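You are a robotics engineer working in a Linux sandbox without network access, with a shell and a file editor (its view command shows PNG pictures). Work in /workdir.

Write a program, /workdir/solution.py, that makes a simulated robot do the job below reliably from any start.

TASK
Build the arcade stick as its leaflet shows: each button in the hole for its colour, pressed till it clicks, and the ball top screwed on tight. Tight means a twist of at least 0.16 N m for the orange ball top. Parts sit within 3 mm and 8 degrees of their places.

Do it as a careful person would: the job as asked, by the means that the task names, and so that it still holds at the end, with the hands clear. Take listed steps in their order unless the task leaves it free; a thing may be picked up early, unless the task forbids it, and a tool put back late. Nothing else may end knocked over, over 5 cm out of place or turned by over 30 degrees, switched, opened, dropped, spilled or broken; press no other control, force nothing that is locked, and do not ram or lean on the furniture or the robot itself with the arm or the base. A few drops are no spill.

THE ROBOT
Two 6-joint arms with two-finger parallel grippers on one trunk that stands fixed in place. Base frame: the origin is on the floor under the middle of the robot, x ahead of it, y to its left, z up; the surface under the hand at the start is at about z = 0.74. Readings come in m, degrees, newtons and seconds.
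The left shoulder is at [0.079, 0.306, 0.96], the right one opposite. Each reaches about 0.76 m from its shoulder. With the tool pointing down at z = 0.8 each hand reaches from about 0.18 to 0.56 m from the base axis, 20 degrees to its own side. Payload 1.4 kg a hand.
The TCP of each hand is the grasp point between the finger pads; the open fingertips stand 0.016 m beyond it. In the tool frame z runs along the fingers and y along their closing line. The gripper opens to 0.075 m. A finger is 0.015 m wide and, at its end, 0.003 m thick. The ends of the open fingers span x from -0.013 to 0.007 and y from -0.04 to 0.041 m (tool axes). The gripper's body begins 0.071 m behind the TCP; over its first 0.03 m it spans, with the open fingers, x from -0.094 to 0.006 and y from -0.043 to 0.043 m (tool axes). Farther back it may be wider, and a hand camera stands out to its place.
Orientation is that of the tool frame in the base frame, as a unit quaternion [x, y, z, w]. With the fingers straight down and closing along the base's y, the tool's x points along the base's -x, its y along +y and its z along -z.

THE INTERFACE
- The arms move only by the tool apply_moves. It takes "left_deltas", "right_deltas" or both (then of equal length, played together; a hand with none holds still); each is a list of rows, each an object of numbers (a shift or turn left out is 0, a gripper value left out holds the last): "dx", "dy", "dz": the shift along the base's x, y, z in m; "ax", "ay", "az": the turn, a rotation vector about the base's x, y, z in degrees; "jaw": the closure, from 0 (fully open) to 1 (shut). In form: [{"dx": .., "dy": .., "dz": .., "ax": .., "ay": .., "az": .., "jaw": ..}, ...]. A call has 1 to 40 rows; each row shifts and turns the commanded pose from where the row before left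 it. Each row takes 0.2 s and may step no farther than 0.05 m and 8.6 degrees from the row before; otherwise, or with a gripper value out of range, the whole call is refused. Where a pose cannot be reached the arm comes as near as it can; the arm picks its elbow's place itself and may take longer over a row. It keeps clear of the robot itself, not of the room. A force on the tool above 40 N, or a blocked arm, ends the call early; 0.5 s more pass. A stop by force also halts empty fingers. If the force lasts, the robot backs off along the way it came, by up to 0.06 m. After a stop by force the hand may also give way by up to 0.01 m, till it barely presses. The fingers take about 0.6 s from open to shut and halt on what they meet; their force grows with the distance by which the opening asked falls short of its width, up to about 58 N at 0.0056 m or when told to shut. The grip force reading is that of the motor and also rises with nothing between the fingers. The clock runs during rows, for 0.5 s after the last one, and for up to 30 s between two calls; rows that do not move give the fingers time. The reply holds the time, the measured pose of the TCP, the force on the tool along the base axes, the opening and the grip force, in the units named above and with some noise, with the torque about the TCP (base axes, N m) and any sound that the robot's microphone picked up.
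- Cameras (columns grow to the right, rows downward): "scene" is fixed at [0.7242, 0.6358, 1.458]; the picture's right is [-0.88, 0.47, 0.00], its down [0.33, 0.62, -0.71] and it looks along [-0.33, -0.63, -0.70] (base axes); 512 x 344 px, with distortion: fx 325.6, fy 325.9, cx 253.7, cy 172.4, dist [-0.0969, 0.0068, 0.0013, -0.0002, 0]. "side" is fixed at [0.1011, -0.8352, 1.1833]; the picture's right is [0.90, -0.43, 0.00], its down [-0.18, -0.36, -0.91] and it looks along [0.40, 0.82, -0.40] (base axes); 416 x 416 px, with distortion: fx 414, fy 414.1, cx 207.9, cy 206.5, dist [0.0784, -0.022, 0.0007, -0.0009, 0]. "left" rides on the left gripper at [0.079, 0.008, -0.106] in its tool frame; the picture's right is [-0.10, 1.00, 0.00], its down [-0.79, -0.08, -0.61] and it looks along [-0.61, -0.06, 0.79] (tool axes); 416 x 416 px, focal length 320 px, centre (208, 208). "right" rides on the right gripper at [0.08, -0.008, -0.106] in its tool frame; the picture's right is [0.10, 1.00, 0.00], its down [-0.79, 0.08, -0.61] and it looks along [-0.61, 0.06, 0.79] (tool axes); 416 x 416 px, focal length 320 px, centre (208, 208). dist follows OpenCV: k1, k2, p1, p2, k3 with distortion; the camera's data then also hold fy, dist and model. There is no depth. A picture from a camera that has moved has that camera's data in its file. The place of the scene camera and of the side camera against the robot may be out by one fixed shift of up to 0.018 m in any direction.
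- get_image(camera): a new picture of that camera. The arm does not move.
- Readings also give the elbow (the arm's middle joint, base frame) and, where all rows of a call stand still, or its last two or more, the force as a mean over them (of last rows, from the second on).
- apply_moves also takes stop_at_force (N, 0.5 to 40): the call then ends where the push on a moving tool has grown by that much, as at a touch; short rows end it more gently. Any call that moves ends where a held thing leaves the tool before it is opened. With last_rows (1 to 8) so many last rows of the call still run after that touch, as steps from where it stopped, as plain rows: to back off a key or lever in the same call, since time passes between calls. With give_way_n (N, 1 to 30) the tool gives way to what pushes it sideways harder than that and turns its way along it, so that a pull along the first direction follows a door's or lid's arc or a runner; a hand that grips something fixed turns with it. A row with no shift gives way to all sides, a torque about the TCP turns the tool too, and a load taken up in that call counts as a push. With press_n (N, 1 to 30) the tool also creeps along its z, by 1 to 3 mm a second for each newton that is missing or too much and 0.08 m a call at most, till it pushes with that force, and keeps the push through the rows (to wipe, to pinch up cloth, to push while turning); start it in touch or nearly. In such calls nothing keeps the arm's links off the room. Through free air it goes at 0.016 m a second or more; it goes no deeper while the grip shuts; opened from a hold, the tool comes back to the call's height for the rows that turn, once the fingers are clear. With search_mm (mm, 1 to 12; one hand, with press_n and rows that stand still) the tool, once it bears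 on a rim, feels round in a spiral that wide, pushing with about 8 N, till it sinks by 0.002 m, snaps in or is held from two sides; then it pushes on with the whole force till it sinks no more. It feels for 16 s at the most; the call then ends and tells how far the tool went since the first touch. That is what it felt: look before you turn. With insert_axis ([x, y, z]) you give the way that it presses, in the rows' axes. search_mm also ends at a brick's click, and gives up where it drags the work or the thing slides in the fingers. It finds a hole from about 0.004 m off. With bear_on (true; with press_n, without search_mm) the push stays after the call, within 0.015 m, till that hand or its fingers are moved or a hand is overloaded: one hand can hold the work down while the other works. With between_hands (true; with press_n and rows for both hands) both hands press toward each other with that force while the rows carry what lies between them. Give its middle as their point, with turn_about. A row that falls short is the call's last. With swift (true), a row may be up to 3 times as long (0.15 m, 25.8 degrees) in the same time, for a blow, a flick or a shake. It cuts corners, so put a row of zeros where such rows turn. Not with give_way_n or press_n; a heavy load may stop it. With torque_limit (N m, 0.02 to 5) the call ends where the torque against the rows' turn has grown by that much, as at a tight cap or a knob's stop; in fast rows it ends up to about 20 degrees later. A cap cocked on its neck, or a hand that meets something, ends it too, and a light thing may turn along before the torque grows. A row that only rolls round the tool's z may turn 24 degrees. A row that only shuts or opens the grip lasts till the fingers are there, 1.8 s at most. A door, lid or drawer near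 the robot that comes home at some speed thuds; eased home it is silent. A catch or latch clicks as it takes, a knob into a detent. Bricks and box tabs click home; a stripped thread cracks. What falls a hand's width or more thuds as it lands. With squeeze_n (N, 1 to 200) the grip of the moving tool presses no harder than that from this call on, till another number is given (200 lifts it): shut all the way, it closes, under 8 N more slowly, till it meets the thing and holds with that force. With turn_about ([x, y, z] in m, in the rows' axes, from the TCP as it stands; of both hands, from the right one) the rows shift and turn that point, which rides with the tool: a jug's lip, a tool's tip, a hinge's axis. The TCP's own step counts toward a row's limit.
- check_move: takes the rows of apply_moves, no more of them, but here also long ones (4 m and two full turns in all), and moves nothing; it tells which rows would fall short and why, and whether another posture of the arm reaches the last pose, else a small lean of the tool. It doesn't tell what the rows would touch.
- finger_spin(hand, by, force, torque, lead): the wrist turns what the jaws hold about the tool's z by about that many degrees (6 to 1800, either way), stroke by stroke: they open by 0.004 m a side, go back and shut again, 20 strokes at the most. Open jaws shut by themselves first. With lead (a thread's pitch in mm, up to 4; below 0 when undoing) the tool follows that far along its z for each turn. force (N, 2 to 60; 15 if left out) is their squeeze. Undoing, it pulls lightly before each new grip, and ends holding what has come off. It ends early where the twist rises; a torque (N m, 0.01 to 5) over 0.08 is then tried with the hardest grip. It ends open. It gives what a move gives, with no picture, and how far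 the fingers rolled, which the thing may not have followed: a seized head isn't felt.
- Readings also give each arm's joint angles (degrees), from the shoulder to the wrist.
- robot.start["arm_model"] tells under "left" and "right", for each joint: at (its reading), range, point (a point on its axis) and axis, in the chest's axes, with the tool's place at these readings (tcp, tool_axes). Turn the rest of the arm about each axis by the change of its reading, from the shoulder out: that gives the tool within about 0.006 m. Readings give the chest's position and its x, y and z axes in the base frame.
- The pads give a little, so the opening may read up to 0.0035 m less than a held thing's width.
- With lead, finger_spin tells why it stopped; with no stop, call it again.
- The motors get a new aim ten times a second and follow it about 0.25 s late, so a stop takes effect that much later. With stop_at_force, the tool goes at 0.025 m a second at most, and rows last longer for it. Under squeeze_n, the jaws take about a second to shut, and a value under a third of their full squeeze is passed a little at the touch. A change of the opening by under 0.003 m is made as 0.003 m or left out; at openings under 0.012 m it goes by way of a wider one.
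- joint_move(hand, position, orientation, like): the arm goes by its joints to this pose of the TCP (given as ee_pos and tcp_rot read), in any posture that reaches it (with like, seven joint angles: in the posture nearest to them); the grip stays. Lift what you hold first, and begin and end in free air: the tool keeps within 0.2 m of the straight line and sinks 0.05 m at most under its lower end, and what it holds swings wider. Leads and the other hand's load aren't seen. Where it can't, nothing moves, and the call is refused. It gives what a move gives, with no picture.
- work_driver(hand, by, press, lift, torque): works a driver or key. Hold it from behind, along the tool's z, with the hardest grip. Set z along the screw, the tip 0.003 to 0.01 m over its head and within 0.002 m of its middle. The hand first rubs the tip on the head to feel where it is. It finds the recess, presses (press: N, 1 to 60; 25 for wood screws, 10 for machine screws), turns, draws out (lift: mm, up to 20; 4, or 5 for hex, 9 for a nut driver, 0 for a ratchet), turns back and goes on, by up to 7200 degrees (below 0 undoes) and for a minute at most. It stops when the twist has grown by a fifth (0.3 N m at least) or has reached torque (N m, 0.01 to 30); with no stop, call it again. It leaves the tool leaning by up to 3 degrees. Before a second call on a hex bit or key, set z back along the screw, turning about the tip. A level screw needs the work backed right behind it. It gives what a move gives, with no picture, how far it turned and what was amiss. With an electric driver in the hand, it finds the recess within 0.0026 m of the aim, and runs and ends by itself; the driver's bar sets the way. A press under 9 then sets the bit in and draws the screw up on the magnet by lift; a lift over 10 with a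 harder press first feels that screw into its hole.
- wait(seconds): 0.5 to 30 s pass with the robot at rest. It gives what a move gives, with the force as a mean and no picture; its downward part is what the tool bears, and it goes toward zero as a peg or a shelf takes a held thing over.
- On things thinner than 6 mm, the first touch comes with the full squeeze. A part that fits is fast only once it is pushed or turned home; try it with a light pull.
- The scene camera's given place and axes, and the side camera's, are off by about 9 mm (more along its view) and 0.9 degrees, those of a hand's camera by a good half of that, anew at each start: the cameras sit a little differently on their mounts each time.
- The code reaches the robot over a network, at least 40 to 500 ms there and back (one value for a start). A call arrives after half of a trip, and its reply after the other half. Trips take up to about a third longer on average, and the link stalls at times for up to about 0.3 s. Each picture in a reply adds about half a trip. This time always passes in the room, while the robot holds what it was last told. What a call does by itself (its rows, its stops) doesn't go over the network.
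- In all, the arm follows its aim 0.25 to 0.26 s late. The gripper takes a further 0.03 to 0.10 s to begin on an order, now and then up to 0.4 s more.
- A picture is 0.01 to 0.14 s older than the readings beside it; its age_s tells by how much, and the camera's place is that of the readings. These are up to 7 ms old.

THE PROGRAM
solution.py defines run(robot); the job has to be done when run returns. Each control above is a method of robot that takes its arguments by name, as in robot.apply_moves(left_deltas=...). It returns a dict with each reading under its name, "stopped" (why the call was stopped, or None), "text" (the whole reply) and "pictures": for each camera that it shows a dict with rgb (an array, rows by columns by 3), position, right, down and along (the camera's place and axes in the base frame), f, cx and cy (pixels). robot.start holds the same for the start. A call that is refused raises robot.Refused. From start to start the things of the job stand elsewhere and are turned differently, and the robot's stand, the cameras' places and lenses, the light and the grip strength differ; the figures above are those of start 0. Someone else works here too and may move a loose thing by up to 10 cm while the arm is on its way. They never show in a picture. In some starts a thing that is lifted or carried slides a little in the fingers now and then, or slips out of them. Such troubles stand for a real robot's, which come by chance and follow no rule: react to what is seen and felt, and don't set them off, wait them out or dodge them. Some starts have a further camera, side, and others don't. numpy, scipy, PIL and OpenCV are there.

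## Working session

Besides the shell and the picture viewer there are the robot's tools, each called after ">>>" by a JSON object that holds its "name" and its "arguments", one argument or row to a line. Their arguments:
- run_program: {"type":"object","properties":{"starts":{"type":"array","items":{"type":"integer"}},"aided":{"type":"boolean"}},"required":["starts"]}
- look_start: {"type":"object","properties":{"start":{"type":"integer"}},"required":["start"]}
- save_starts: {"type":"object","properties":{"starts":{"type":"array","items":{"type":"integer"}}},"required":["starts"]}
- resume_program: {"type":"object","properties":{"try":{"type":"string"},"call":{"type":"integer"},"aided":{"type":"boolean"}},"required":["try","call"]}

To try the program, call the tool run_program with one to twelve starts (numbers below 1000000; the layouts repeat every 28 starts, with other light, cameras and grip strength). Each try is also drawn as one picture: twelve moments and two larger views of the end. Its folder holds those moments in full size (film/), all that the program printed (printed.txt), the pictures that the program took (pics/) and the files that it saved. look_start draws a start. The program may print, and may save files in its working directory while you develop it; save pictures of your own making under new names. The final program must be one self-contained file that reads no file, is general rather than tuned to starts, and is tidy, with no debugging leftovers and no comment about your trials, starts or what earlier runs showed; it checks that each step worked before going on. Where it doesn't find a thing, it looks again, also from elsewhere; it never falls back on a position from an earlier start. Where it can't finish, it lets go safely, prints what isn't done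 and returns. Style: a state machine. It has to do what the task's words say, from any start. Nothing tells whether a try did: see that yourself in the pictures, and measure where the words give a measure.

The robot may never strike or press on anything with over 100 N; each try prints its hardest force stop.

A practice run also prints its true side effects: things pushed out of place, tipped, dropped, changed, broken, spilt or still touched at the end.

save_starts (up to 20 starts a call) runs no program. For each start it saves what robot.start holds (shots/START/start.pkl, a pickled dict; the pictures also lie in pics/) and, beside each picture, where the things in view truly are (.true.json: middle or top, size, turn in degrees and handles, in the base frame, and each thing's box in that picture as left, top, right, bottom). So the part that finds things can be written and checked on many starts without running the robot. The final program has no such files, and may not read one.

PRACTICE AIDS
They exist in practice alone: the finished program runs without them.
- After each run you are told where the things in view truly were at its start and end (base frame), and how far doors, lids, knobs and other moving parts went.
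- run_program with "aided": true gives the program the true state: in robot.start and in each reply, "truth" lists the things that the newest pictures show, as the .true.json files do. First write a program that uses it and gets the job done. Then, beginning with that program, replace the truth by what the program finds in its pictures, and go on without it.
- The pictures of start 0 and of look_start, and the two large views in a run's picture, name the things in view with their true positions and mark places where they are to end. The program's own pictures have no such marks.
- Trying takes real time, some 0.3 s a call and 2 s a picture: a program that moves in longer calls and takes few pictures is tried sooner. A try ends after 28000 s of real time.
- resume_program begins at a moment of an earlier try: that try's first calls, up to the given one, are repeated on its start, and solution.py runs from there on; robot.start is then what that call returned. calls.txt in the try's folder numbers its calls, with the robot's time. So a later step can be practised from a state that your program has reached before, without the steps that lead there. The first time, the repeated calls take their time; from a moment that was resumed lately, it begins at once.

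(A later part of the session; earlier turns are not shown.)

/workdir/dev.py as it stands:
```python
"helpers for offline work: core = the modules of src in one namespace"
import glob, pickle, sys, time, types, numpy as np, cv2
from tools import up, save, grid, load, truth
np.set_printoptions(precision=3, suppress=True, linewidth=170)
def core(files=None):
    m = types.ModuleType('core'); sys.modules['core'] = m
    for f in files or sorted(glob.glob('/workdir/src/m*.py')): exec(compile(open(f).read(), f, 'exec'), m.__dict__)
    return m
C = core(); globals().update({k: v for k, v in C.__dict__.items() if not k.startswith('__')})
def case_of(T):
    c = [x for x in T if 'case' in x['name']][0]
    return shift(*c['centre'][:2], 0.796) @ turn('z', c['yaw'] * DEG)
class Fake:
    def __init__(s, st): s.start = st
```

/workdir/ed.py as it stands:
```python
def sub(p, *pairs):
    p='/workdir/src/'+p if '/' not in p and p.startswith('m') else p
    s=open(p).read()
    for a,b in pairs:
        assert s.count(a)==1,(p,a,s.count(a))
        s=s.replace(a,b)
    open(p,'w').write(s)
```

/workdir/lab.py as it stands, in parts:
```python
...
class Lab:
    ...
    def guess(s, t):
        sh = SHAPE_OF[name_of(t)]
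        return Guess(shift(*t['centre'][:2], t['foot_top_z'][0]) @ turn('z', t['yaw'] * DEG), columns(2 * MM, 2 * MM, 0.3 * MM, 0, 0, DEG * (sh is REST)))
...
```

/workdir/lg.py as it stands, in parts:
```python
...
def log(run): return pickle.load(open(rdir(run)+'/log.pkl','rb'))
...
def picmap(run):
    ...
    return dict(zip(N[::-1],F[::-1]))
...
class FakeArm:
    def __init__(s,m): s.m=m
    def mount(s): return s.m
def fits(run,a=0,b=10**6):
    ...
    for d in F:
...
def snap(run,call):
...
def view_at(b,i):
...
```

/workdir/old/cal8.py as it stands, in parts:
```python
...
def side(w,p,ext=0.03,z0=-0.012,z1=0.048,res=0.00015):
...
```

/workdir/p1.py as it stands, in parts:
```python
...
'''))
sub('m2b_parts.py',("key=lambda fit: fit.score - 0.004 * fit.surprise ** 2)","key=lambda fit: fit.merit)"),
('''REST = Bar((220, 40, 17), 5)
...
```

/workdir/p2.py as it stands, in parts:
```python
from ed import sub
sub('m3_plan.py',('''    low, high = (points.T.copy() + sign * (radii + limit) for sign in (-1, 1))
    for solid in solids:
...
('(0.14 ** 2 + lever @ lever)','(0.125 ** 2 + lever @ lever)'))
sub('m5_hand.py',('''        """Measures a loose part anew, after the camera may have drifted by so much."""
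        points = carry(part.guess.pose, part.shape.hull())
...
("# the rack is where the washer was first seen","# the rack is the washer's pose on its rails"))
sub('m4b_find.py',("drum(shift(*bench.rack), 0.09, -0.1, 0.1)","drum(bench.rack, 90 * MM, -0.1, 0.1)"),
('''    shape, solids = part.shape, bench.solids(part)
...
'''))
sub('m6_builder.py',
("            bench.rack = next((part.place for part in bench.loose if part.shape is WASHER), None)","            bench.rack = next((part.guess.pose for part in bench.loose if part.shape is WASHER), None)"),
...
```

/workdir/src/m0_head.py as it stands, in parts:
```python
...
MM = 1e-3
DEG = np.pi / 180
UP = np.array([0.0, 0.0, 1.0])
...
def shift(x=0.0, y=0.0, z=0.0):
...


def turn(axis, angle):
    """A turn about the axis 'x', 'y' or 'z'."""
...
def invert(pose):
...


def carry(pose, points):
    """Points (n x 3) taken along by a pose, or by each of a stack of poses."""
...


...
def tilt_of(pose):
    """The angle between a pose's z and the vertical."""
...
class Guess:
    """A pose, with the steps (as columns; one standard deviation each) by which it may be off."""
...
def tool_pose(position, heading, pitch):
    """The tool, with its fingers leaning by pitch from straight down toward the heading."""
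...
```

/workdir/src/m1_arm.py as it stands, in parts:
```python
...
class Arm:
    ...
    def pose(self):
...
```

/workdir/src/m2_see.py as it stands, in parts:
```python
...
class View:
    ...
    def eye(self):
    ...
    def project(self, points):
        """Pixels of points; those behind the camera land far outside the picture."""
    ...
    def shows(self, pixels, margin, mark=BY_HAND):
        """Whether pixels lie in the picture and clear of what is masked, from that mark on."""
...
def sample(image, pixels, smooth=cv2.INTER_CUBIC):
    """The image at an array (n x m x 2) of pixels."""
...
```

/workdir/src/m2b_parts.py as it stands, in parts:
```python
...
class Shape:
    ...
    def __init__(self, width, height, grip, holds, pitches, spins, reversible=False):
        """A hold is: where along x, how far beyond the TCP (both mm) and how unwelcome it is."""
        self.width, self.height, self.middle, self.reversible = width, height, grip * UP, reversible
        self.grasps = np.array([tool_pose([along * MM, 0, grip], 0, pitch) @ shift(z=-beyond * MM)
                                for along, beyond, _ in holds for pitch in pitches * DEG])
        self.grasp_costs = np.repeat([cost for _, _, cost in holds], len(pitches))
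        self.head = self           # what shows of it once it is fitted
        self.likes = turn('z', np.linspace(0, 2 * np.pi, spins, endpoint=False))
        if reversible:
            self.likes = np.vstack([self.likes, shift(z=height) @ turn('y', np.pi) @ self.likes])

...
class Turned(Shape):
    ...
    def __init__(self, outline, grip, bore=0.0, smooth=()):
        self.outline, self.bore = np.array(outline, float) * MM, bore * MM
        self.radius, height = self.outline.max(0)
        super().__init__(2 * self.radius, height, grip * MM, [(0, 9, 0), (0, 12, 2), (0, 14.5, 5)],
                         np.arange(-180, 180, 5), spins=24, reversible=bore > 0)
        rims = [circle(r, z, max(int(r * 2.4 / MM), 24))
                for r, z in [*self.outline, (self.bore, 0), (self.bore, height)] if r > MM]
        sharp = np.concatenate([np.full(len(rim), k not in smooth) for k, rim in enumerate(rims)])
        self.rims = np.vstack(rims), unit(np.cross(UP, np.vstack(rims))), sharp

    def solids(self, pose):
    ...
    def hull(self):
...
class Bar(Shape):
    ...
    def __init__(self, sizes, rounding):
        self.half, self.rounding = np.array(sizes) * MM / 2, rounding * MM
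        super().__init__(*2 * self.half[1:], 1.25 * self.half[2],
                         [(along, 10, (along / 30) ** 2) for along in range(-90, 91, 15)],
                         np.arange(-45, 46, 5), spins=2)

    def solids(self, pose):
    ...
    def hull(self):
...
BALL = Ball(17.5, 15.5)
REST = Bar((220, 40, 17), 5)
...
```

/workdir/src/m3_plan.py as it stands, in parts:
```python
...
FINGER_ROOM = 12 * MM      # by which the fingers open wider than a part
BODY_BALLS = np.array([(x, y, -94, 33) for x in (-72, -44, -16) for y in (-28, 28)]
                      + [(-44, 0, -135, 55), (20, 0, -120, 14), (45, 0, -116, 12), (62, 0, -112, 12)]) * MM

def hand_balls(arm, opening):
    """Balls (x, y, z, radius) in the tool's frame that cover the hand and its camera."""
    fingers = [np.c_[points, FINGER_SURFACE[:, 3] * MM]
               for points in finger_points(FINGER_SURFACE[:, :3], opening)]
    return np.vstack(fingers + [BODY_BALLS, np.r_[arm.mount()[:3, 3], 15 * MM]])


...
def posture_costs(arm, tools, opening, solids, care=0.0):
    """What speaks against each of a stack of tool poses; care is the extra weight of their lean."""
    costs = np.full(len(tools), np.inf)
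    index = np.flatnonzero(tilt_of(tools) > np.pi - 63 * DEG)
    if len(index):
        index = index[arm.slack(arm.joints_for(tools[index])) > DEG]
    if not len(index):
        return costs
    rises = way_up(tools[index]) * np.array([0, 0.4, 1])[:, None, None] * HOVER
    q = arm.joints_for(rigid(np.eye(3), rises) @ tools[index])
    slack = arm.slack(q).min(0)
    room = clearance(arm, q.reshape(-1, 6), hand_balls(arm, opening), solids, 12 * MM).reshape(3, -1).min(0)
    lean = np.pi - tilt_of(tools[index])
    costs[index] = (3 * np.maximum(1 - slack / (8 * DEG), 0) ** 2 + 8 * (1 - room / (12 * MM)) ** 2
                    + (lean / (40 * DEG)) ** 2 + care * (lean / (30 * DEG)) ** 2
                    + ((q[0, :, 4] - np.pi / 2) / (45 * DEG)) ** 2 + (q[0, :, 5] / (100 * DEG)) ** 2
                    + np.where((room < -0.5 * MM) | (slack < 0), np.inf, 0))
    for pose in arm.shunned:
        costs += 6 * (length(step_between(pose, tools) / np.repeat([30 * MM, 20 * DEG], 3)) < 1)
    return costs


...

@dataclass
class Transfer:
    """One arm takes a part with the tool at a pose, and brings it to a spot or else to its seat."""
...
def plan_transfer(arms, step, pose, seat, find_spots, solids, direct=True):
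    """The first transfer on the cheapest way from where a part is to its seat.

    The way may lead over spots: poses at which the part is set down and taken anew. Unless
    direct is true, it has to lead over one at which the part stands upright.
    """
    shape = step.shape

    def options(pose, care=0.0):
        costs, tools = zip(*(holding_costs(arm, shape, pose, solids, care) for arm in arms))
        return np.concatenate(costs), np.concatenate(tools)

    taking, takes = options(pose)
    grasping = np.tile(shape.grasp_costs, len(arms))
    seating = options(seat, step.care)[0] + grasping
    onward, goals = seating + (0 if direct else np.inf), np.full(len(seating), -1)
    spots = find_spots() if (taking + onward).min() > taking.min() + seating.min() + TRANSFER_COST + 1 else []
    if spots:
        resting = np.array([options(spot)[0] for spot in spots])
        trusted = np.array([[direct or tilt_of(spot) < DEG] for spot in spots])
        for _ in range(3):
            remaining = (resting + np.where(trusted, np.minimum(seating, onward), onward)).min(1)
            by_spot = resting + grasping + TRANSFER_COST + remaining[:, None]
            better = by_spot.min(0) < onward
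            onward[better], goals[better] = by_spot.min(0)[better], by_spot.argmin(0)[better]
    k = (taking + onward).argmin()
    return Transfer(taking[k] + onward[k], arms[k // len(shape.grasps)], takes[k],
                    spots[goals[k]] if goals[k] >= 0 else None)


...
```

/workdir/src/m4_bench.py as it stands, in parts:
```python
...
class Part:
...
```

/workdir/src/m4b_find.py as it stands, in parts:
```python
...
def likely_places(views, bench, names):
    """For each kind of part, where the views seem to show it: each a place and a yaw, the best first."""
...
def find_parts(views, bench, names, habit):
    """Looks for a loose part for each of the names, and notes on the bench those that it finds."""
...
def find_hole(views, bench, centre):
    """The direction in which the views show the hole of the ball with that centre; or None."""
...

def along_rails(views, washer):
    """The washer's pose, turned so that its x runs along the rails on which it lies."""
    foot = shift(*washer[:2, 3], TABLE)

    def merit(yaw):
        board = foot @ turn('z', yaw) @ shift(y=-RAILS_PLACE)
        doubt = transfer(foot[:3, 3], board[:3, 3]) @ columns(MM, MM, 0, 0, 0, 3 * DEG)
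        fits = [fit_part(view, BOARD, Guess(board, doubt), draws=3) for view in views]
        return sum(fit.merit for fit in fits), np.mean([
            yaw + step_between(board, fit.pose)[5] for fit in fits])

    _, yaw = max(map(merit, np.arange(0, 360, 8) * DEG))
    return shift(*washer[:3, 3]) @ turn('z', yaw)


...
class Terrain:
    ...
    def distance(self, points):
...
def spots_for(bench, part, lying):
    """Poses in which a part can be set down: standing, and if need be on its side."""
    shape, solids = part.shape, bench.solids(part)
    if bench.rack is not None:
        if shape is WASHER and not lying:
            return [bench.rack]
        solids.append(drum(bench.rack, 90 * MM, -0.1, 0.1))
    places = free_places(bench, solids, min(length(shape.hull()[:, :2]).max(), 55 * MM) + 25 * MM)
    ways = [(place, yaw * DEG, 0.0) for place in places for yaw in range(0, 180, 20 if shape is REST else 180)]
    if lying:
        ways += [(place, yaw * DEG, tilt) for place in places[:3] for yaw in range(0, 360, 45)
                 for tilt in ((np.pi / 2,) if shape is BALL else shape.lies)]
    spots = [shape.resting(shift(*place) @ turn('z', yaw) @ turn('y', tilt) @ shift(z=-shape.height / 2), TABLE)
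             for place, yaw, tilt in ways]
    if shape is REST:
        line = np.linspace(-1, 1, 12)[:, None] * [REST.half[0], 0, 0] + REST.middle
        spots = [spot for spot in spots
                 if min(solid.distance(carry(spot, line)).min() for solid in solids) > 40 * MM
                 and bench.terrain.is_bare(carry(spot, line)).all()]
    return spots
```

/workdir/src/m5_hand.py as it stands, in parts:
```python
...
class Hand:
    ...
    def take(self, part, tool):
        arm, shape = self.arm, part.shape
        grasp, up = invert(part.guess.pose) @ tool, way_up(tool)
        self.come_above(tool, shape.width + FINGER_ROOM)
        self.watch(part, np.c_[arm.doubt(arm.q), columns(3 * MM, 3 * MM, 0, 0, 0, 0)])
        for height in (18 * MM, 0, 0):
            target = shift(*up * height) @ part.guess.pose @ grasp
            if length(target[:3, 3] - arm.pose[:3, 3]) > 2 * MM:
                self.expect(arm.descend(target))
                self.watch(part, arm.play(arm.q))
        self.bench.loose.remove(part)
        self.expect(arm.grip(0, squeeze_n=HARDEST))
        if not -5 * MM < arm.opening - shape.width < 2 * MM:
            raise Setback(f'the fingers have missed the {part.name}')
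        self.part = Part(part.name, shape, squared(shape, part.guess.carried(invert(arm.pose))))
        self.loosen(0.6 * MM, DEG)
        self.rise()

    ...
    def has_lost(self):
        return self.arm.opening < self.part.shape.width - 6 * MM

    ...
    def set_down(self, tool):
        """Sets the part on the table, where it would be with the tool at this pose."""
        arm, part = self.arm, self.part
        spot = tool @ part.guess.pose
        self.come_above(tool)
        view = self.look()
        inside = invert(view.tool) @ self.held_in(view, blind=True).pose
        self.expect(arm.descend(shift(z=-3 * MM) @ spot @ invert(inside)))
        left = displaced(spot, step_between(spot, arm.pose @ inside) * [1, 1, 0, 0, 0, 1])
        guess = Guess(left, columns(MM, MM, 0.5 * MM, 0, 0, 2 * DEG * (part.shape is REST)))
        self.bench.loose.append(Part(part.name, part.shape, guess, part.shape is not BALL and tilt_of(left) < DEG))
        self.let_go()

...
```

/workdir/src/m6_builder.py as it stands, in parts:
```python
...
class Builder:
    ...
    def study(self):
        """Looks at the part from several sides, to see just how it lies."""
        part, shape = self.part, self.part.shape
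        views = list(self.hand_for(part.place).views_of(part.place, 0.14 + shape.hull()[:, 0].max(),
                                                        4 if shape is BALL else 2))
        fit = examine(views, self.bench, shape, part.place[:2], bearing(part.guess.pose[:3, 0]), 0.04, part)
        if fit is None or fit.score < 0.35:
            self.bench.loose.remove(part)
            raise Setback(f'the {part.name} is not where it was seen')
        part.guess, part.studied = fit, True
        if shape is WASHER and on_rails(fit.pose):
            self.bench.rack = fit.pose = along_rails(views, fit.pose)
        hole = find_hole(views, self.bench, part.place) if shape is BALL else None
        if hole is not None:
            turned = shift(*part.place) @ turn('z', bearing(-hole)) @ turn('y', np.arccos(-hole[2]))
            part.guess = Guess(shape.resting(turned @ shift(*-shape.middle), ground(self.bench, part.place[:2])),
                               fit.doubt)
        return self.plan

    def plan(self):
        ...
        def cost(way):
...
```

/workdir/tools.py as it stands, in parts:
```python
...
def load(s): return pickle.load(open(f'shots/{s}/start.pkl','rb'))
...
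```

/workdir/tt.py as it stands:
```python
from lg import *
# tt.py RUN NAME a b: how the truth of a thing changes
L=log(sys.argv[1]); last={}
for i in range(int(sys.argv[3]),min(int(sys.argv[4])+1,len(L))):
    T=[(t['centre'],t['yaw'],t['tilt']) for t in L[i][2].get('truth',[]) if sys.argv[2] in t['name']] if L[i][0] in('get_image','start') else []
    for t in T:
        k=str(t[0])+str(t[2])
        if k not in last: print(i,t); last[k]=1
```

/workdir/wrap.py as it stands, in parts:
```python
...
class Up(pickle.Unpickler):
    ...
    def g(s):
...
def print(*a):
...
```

>>> {"name": "resume_program", "arguments": {
  "try": "031_start9",
  "call": 97,
  "aided": true
}}

```text
start 9: the program ran to its end; ended at 304 s after 34 calls; force stops 0; side effects: none; picture: runs/032_start9/film.png
truly, at the start (base frame, m): grey arcade stick case middle [0.515, -0.08, 0.789], turned -90.0 degrees; black shaft cover middle [0.493, 0.109, 0.755], turned 47.0 degrees; white dust washer middle [0.638, 0.173, 0.755], turned -104.0 degrees; wooden palm rest middle [0.57, 0.356, 0.748], turned 170.0 degrees; red arcade button middle [0.303, -0.357, 0.756], turned -168.0 degrees; yellow arcade button middle [0.363, 0.137, 0.756], turned 125.0 degrees; green arcade button middle [0.772, -0.265, 0.756], turned -127.0 degrees; blue arcade button middle [0.687, -0.208, 0.756], turned 122.0 degrees; green arcade button middle [0.462, 0.164, 0.756], turned 80.0 degrees; blue arcade button middle [0.369, -0.09, 0.756], turned -107.0 degrees; red arcade button middle [0.538, -0.268, 0.756], turned -83.0 degrees; yellow arcade button middle [0.367, 0.01, 0.756], turned -99.0 degrees; small white arcade button middle [0.565, -0.355, 0.756], turned 153.0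 degrees; small purple arcade button middle [0.313, -0.117, 0.756], turned 176.0 degrees; orange ball top middle [0.667, -0.013, 0.756], turned -91.0 degrees; lever parts board middle [0.611, 0.18, 0.747], turned -104.0 degrees
truly, at the end (base frame, m): grey arcade stick case middle [0.515, -0.08, 0.789], turned -90.0 degrees; black shaft cover middle [0.493, 0.109, 0.755], turned 47.0 degrees; white dust washer middle [0.638, 0.173, 0.755], turned -104.0 degrees; wooden palm rest middle [0.57, 0.356, 0.748], turned 170.0 degrees; red arcade button middle [0.303, -0.357, 0.756], turned -168.0 degrees; yellow arcade button middle [0.363, 0.137, 0.756], turned 125.0 degrees; green arcade button middle [0.772, -0.265, 0.756], turned -127.0 degrees; blue arcade button middle [0.687, -0.208, 0.756], turned 122.0 degrees; green arcade button middle [0.462, 0.164, 0.756], turned 80.0 degrees; blue arcade button middle [0.369, -0.09, 0.756], turned -107.0 degrees; red arcade button middle [0.538, -0.268, 0.756], turned -83.0 degrees; yellow arcade button middle [0.367, 0.01, 0.756], turned -99.0 degrees; small white arcade button middle [0.565, -0.355, 0.756], turned 153.0 degrees; small purple arcade button middle [0.313, -0.117, 0.756], turned 176.0 degrees; orange ball top middle [0.667, -0.013, 0.756], turned -91.0 degrees; lever parts board middle [0.611, 0.18, 0.747], turned -104.0 degrees
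places [[ 0.43 -0.39]
 [ 0.38  0.26]
 [ 0.52  0.25]] mount [  80.6   -6.7 -105.5]
66 room 0.07048324014249731 [0.38 0.26 0.8 ]
  tcp 57.6 cam 26.8 tip 45.1 lean 66.0 lag 2.3 [-0.1, -2.0, -0.6]
  tcp 55.2 cam 24.0 tip 42.8 lean 66.2 lag 3.9 [-0.8, -0.4, 0.5]
  tcp 50.5 cam 19.3 tip 38.0 lean 66.1 lag 3.2 [0.6, 2.1, -0.7]
  tcp 47.2 cam 16.1 tip 34.8 lean 66.1 lag 3.9 [-1.4, -0.3, 0.4]
  tcp 42.1 cam 11.2 tip 29.6 lean 66.0 lag 2.8 [-0.7, -2.2, 1.2]
  tcp 42.4 cam 11.2 tip 30.0 lean 66.1 lag 7.1 [-0.8, -0.7, 2.3]
  tcp 42.6 cam 11.3 tip 30.2 lean 66.2 lag 11.3 [-1.1, -2.3, 2.8]
  tcp 42.1 cam 10.9 tip 29.7 lean 66.2 lag 14.9 [-1.4, -2.8, 3.6]
60 room 0.06515120249385276 [0.38 0.26 0.8 ]
  tcp 65.3 cam 47.0 tip 51.7 lean 60.5 lag 3.3 [-0.5, -1.0, 0.3]
  tcp 60.4 cam 42.1 tip 46.8 lean 60.5 lag 2.4 [-0.5, -2.2, 0.6]
  tcp 57.9 cam 39.6 tip 44.3 lean 60.5 lag 3.9 [-1.3, -0.6, -0.1]
  tcp 54.4 cam 35.8 tip 40.9 lean 60.6 lag 4.4 [0.2, -0.5, 0.9]
  tcp 50.2 cam 31.9 tip 36.6 lean 60.5 lag 4.2 [-0.7, -0.4, 0.4]
  tcp 45.8 cam 27.2 tip 32.2 lean 60.6 lag 3.8 [0.0, 0.5, -0.4]
  tcp 42.3 cam 23.7 tip 28.7 lean 60.6 lag 4.3 [-1.5, -1.7, 1.4]
  tcp 38.2 cam 19.6 tip 24.7 lean 60.6 lag 4.2 [0.0, 1.6, 0.1]
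  tcp 34.7 cam 16.1 tip 21.1 lean 60.6 lag 4.7 [0.4, 0.1, -0.3]
  tcp 29.3 cam 10.8 tip 15.8 lean 60.6 lag 3.4 [-0.2, 0.7, -0.5]
  tcp 27.2 cam 8.8 tip 13.7 lean 60.6 lag 5.3 [-1.4, -0.8, 0.6]
  tcp 27.4 cam 8.9 tip 13.9 lean 60.6 lag 9.5 [-1.2, -2.0, 2.6]
calls 129 clock 302 real 17 setbacks {} off: ['white button 402/0', 'purple button 298/0', 'red button 196/0', 'yellow button 224/0', 'green button 250/0', 'blue button 151/0', 'green button 244/0', 'blue button 145/0', 'red button 121/0', 'yellow button 249/0', 'shaft cover 116/0', 'dust washer 196/0', 'ball top 165/0', 'palm rest 458/0']; worst of the rest 0.0 []
```

```bash
cd /workdir && python3 - <<'E'
from lg import *
for d in sorted(glob.glob('runs/03[01]_start*')):
    run=d.split('/')[-1]; L=log(run)
    for i,(n,k,r) in enumerate(L):
        if r.get('stopped') and 'torque' not in r['stopped']:
            h='left' if 'left_deltas' in k else 'right'
            print(run,i,len(k[h+'_deltas']),r['stopped'][:90],'w',L[i-1][2].get(h+'_gripper_width'),r[h+'_gripper_width'],L[i+1][2].get(h+'_gripper_width'),r[h+'_ee_pos'],r.get('heard'))
E
grep -v colour runs/031_start14/trace.txt | tail -42 | head -22 | cut -c1-150
```

```text
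030_start5 359 17 stopped in row 11 (right hand): the held thing left the tool; the commanded pose is now th w 0.0128 0.0 0.0 [0.4444, -0.0434, 0.9337] None
030_start5 607 6 stopped in row 6 (left hand): the held thing left the tool; the commanded pose is now the  w 0.0394 0.0 0.0 [0.4045, 0.2929, 0.8071] None
031_start14 564 40 stopped in row 14 (left hand): the held thing left the tool; the commanded pose is now the w 0.0394 0.0 0.0 [0.3348, 0.2549, 0.8726] None
031_start25 513 4 stopped in row 4 (left hand): the arm was blocked; the commanded pose is now the measured  w 0.0132 0.0132 0.0132 [0.4878, 0.0844, 0.8339] None
031_start25 545 4 stopped in row 4 (left hand): the arm was blocked; the commanded pose is now the measured  w 0.0132 0.0132 0.0132 [0.4822, 0.097, 0.8361] None
031_start27 1193 9 stopped in row 6 (right hand): the held thing left the tool; the commanded pose is now the w None 0.0 0.0 [0.27, -0.4217, 1.0294] thud
706-716 recover 11s  
716-774 look_around 40s  
774-779 find_case 6s  
779-793 calibrate 18s  
793-793 choose 0s  === palm rest SETBACK the palm rest is not to be seen
793-802 recover 11s  
802-860 look_around 37s  
860-865 find_case 6s  
865-880 calibrate 18s  
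880-880 choose 0s  === palm rest 
880-880 study 0s  SETBACK the palm rest is not where it was seen
880-890 recover 11s  
890-948 look_around 36s  
948-953 find_case 6s  
953-968 calibrate 17s  
968-968 choose 0s  === palm rest SETBACK the palm rest is not to be seen
968-977 recover 11s  
977-1035 look_around 39s  
1035-1040 find_case 6s  
1040-1055 calibrate 17s  
1055-1055 choose 0s  === palm rest SETBACK the palm rest is not to be seen
1055-1065 recover 14s  
```

```bash
cd /workdir && cat > p3.py <<'E'
from ed import sub
sub('m3_plan.py',("np.r_[arm.mount()[:3, 3], 15 * MM]","np.r_[arm.given_mount[:3, 3], 11 * MM]"),
("(62, 0, -112, 12)","(62, 0, -112, 11)"))
sub('m2b_parts.py',('''        """A hold is: where along x, how far beyond the TCP (both mm) and how unwelcome it is."""''',
'''        """A hold is: a place along the part's x, its x and z in the tool's frame (all mm), and a cost."""'''),
('''tool_pose([along * MM, 0, grip], 0, pitch) @ shift(z=-beyond * MM)
                                for along, beyond, _ in holds for pitch in pitches * DEG])
        self.grasp_costs = np.repeat([cost for _, _, cost in holds], len(pitches))''','''tool_pose([along * MM, 0, grip], 0, pitch) @ shift(-x * MM, 0, -z * MM)
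                                for along, x, z, _ in holds for pitch in pitches * DEG])
        self.grasp_costs = np.repeat([hold[-1] for hold in holds], len(pitches))'''),
('''        super().__init__(2 * self.radius, height, grip * MM, [(0, 9, 0), (0, 12, 2), (0, 14.5, 5)],
                         np.arange(-180, 180, 5), spins=24, reversible=bore > 0)''','''        holds = [(0, 0, 9, 0), (0, 0, 12, 2), (0, 0, 14.5, 5), (0, 5, 15, 9)]
        pitches = np.r_[-180:180:5, 52.5, 57, 58.5, 61.5, 63]
        super().__init__(2 * self.radius, height, grip * MM, holds, pitches, 24, reversible=bore > 0)'''),
("[(along, 10, (along / 30) ** 2)","[(along, 0, 10, (along / 30) ** 2)"))
sub('m3_plan.py',("np.pi - 63 * DEG","np.pi - 64 * DEG"))
sub('m5_hand.py',("return self.arm.opening < self.part.shape.width - 6 * MM","return self.arm.opening < self.part.shape.width / 2"),
("if not -5 * MM < arm.opening - shape.width < 2 * MM:","if not shape.width / 2 < arm.opening < shape.width + 2 * MM:"))
E
python3 p3.py; grep -v colour runs/031_start14/trace.txt | grep -A14 "^55.-56. pick\|^56.-56. bring" | head -24 | cut -c1-150; python3 tt.py 031_start14 rest 540 700; python3 lg.py pics 031_start14 570 584
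```

```text
554-563 pick 6s 0.71/2.4 0.65/1.6 0.63/1.1 
563-564 bring 2s  SETBACK the left arm stopped in row 14 (left hand): the held thing left the tool; the commanded pose is now the measured one
564-571 recover 4s  
571-588 search 20s 0.43/4.5 0.56/7.1 0.15/2.1 0.29/3.8 0.46/1.2 0.48/1.9 
588-646 look_around 28s  
646-651 find_case 4s  
651-667 calibrate 12s  
667-667 choose 0s  === palm rest 
667-671 study 3s 0.86/1.2 0.80/4.7 
671-671 plan 0s  left cost 11.3 lean 20 direct
671-680 pick 5s 0.77/2.3 0.73/1.7 0.71/2.7 
680-706 bring 47s 0.71/0.8 0.73/1.4 0.73/2.2 SETBACK the palm rest does not go in
706-716 recover 11s  
716-774 look_around 40s  
774-779 find_case 6s  
779-793 calibrate 18s  
543 ([0.364, 0.29, 0.748], 3.0, 0)
571 ([0.325, 0.234, 0.748], -10.0, 180)
684 ([0.391, -0.132, 0.818], -90.0, 180)
692 ([0.39, -0.133, 0.822], -90.0, 179)
700 ([0.39, -0.133, 0.824], -90.0, 179)
```

View /workdir/v/a.png

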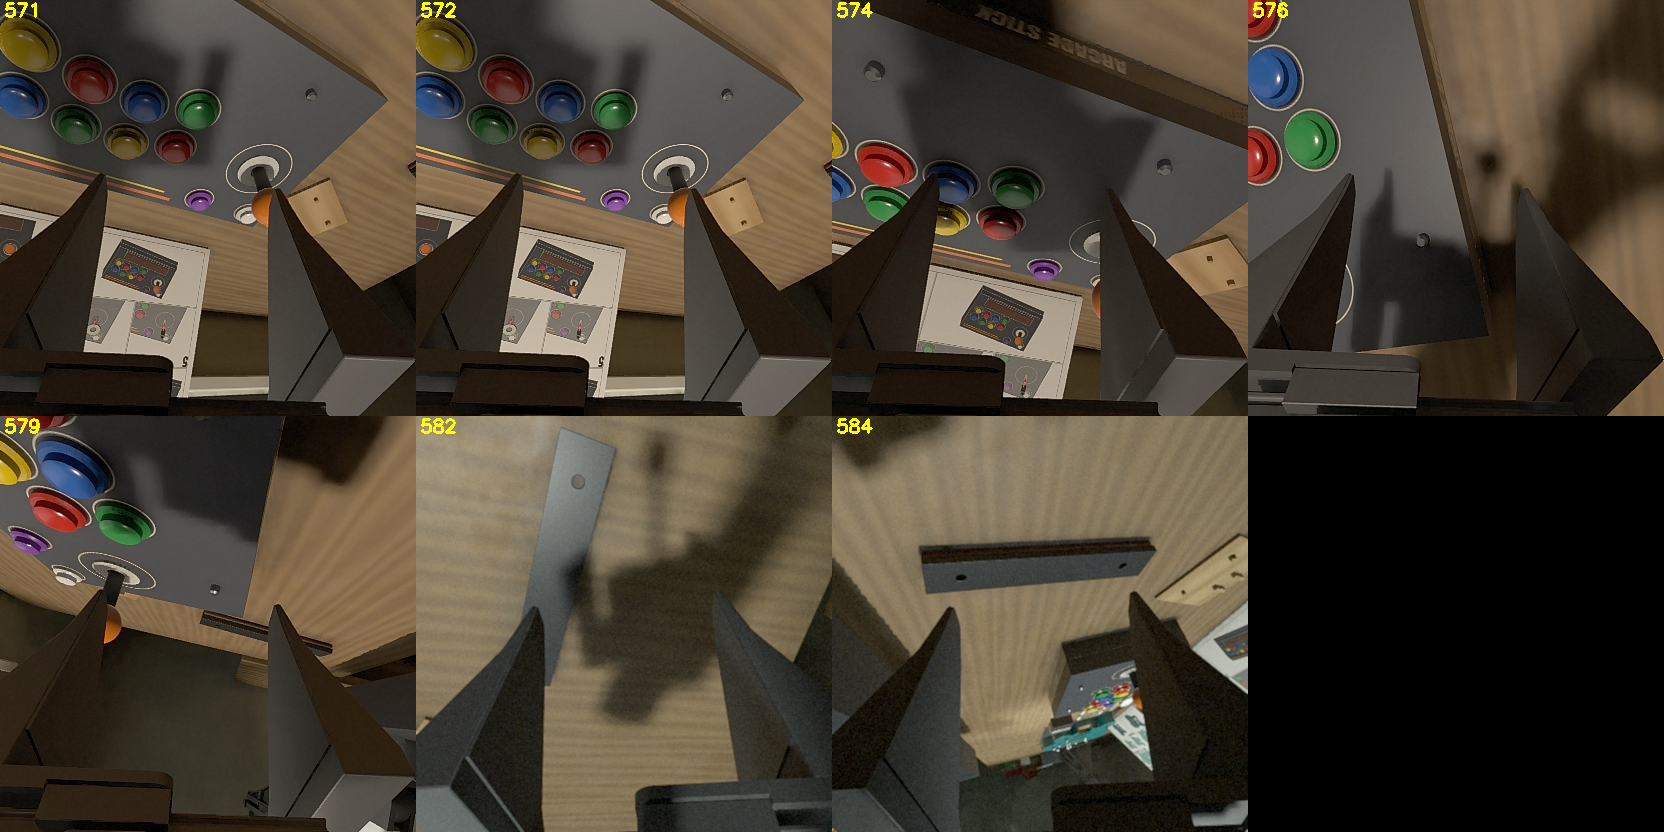

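```bash
cd /workdir && cat > t38.py <<'E'
from lg import *
for d in sorted(glob.glob('runs/03[01]_start*')):
    run=d.split('/')[-1]
    F=[f for f in pickle.load(open(d+'/fits.pkl','rb')) if f['shape']==19 and f['state'] in('study','search') and f['score']>0.5]
    o=''; seen=set()
    for f in F:
        if f['i'] in seen or len(seen)>5: continue
        seen.add(f['i']); g=[x for x in fits(run,f['i'],f['i']) if x['score']==f['score']][0]; v=g['view']
        P=np.array([(x,y,0.017) for x in np.linspace(-0.1,0.1,21) for y in (-0.012,0,0.012)]); pix=v.project(carry(g['seen'],P)); ok=v.shows(pix,2)
        lg_=np.log(cv2.GaussianBlur(v.rgb,(0,0),1)+8); top=np.median(sample(lg_,pix[ok][None])[0],0)
        pix2=v.project(carry(g['seen'],P*[1,5,0]))[P[:,1]!=0]; side=np.median(sample(lg_,pix2[v.shows(pix2,2)][None])[0],0)
        o+=' %d: %.2f(%.2f) l%.1f'%(f['i'],top[0]-top[2],side[0]-side[2],top.mean()-side.mean())
    print(run,o)
E
python3 t38.py
```

```text
030_start1  503: 0.27(0.47) l-1.0 505: 0.58(0.49) l-0.4 554: 0.41(0.39) l-0.4 556: 0.40(0.29) l-0.3
030_start2  515: 0.50(0.60) l-0.2
030_start3  521: 0.78(0.71) l-0.4
030_start4  556: 0.44(0.47) l-0.4 554: 0.25(0.43) l-0.5 609: 0.40(0.42) l-0.0 611: 0.23(0.44) l-0.2 620: 0.58(0.49) l-0.6 617: 0.54(-0.00) l0.1
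030_start5  562: 0.39(0.73) l-1.0 564: 0.63(0.67) l-0.3 621: 0.59(0.66) l-0.3 623: 0.65(0.67) l-0.4 619: 0.75(0.72) l-0.4 642: 0.64(0.66) l-0.4
030_start6  527: 0.60(0.63) l-0.3
031_start13  554: 0.83(0.75) l-0.4 552: 0.50(0.66) l-0.3
031_start14  552: 0.33(0.48) l-0.5 554: 0.19(0.40) l-0.0 579: 0.06(0.68) l-0.3 671: -0.03(0.49) l-0.8 669: -0.06(0.43) l-0.7
031_start15  475: 0.68(0.65) l-0.4 473: 0.68(0.66) l-0.4
031_start16  528: 0.67(0.70) l-0.7 530: 0.81(0.73) l-0.5 549: 0.81(0.72) l-0.4 543: 0.78(0.71) l-0.8 547: 0.60(0.67) l-0.3 551: 0.73(0.70) l-0.6
031_start17  535: 0.37(0.62) l-1.0 537: 0.54(0.62) l-0.3
031_start19 
031_start21 
031_start24  545: 0.64(0.65) l-0.4 543: 0.48(0.57) l-0.0
031_start25  669: 0.79(0.72) l-0.5 667: 0.38(0.60) l-1.2
031_start27  1395: 0.44(0.54) l-0.2 1393: 0.47(0.56) l-0.0
031_start7  572: 0.59(0.65) l-1.1 574: 0.69(0.70) l-0.4
031_start9 
```

```bash
cd /workdir && cat > p4.py <<'E'
from ed import sub
sub('m2b_parts.py',('''        super().__init__(*2 * self.half[1:], 1.25 * self.half[2],
                         [(along, 0, 10, (along / 30) ** 2) for along in range(-90, 91, 15)],
                         np.arange(-45, 46, 5), spins=2)''','''        holds = [(along, 0, 12, (along / 30) ** 2) for along in range(-90, 91, 15)]
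        super().__init__(*2 * self.half[1:], self.half[2], holds, np.arange(-180, 180, 5), 2)'''))
sub('m3_plan.py',('''    grasping = np.tile(shape.grasp_costs, len(arms))
''','''    grasping = np.concatenate([grasp_costs(arm, shape) for arm in arms])
'''),
('''@dataclass
class Transfer:''','''def grasp_costs(arm, shape):
    """What speaks against each grasp, wherever the part is."""
    balls = hand_balls(arm, shape.width + FINGER_ROOM)
    room = [solid.distance(carry(shape.grasps, balls[:, :3])) - balls[:, 3] for solid in shape.solids(np.eye(4))]
    return np.where(np.min(room, (0, 2)) > 0, shape.grasp_costs, np.inf)


@dataclass
class Transfer:'''))
sub('m4b_find.py',('''                 for tilt in ((np.pi / 2,) if shape is BALL else shape.lies)]''','''                 for tilt in ((np.pi / 2,) if shape in (BALL, REST) else shape.lies)]'''),
('''def along_rails(''','''def shows_underside(views, rest):
    """Whether the views show the palm rest's grey underside where its wooden top should be."""
    top, shares = carry(rest, REST.hull() * [0.9, 0.5, 0] + REST.height * UP), []
    for view in views:
        warmth, pixels = np.log((view.rgb[..., 0] + 8) / (view.rgb[..., 2] + 8)), view.project(top)
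        shares += list(sample(warmth, pixels[None])[0][view.shows(pixels, 2)] / np.percentile(warmth, 70))
    return np.median(shares or 1) < 0.3


def along_rails('''))
sub('m6_builder.py',('''        hole = find_hole(''','''        if shape is REST and shows_underside(views, fit.pose):
            fit.pose = fit.pose @ shift(z=shape.height) @ turn('x', np.pi)
        hole = find_hole('''))
sub('m5_hand.py',('''        self.bench.loose.append(Part(part.name, part.shape, guess, part.shape is not BALL and tilt_of(left) < DEG))
''','''        steady = part.shape is REST or part.shape is not BALL and tilt_of(left) < DEG
        self.bench.loose.append(Part(part.name, part.shape, guess, studied=steady))
'''))
E
python3 p4.py; cat > t39.py <<'E'
from lg import *
for d in sorted(glob.glob('runs/03[01]_start*')):
    run=d.split('/')[-1]
    F=[f for f in pickle.load(open(d+'/fits.pkl','rb')) if f['shape']==19 and f['state'] in('study',) and f['score']>0.5]
    o=''
    for f in F:
        g=[x for x in fits(run,f['i'],f['i']) if x['score']==f['score']][0]; v=g['view']
        top=carry(g['seen'], REST.hull() * [0.9, 0.5, 0] + REST.height * UP)
        warmth, pixels = np.log((v.rgb[..., 0] + 8) / (v.rgb[..., 2] + 8)), v.project(top)
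        o+=' %.2f'%np.median(sample(warmth, pixels[None])[0][v.shows(pixels, 2)] / np.percentile(warmth, 70))
    print(run[-2:],o,end=' |')
print()
b=snap('031_start14',564); b.hand.part=None
views=[view_at(b,i) for i in range(580,589) if i in picmap('031_start14')]
print(len(views),likely_places(views,b.bench,['palm rest']))
find_parts(views,b.bench,['palm rest'],0.04); print([(p.place,p.guess.score) for p in b.bench.loose])
b=snap('031_start14',671); part=b.part; part.guess.pose=part.guess.pose@shift(z=REST.height)@turn('x',np.pi)
for k in range(4):
    t0=time.time(); b.plan(); tr=b.transfer; g=invert(part.guess.pose)@tr.take
    print(tr.arm.side,'cost %.1f lean %.0f'%(tr.cost,180-tilt_of(tr.take)/DEG),g[:3,3],None if tr.spot is None else (tr.spot[:3,3],tilt_of(tr.spot)/DEG),'%.0fs'%(time.time()-t0))
    if tr.spot is None: break
    part.guess=Guess(tr.spot,part.guess.doubt)
E
python3 t39.py
```

```text
t1  0.74 1.03 |t2  0.78 |t3  1.07 |t4  0.84 0.47 0.92 |t5  0.79 0.89 0.62 |t6  0.87 |13  1.11 0.78 |14  0.48 0.43 -0.12 -0.05 |15  0.99 0.97 |16  0.84 1.12 0.98 1.05 |17  0.74 0.91 |19  |21  |24  0.98 0.84 |25  1.18 0.78 |27  0.78 0.71 |t7  0.80 1.03 |t9  |
4 {'palm rest': [(array([0.43, 0.47]), np.float64(0.5235987755982988)), (array([ 0.51, -0.01]), np.float64(1.7453292519943295)), (array([0.165, 0.02 ]), np.float64(1.4835298641951802)), (array([0.315, 0.235]), np.float64(0.0)), (array([0.715, 0.115]), np.float64(2.879793265790644)), (array([0.075, 0.345]), np.float64(3.0543261909900767)), (array([ 0.45, -0.05]), np.float64(2.530727415391778)), (array([0.675, 0.34 ]), np.float64(0.3490658503988659)), (array([0.065, 0.385]), np.float64(0.08726646259971647)), (array([0.395, 0.215]), np.float64(2.792526803190927)), (array([0.215, 0.575]), np.float64(2.0943951023931953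)), (array([0.155, 0.545]), np.float64(2.0943951023931953))]}
[]
left cost 27.0 lean 30 [-0.006  0.    -0.002] (array([0.26 , 0.009, 0.85 ]), np.float64(90.0)) 5s
right cost 12.1 lean 60 [-0.006  0.     0.019] None 4s
```

```bash
cd /workdir && ls && wc -l src/m*.py && cat gb.sh && cat g2.py
```

```text
W.pkl
col.pkl
dev.py
e10.py
e11.py
e12.py
e6.py
e7.py
e8.py
e9.py
ed.py
g1.py
g2.py
g3.py
gb.sh
lab.py
lb.sh
lg.py
old
p1.py
p2.py
p3.py
p4.py
pics
runs
shots
solution.py
src
start0
sv.py
t1.py
t10.py
t11.py
t12.py
t13.py
t14.py
t15.py
t16.py
t17.py
t18.py
t19.py
t20.py
t21.py
t22.py
t23.py
t24.py
t25.py
t26.py
t27.py
t28.py
t29.py
t30.py
t31.py
t32.py
t33.py
t34.py
t35.py
t36.py
t37.py
t38.py
t39.py
t5.py
t6.py
t7.py
t8.py
t9.py
tools.py
tr.py
tt.py
v
wrap.py
   188 src/m0_head.py
   286 src/m1_arm.py
   332 src/m2_see.py
   254 src/m2b_parts.py
    70 src/m2c_search.py
   294 src/m3_plan.py
    94 src/m4_bench.py
   372 src/m4b_find.py
   318 src/m5_hand.py
   350 src/m6_builder.py
  2558 total
cd /workdir; cat src/m*.py wrap.py $1 > solution.py && python3 -c "import solution"
def main(R):
    b = Builder(R); b.run(); return b
```

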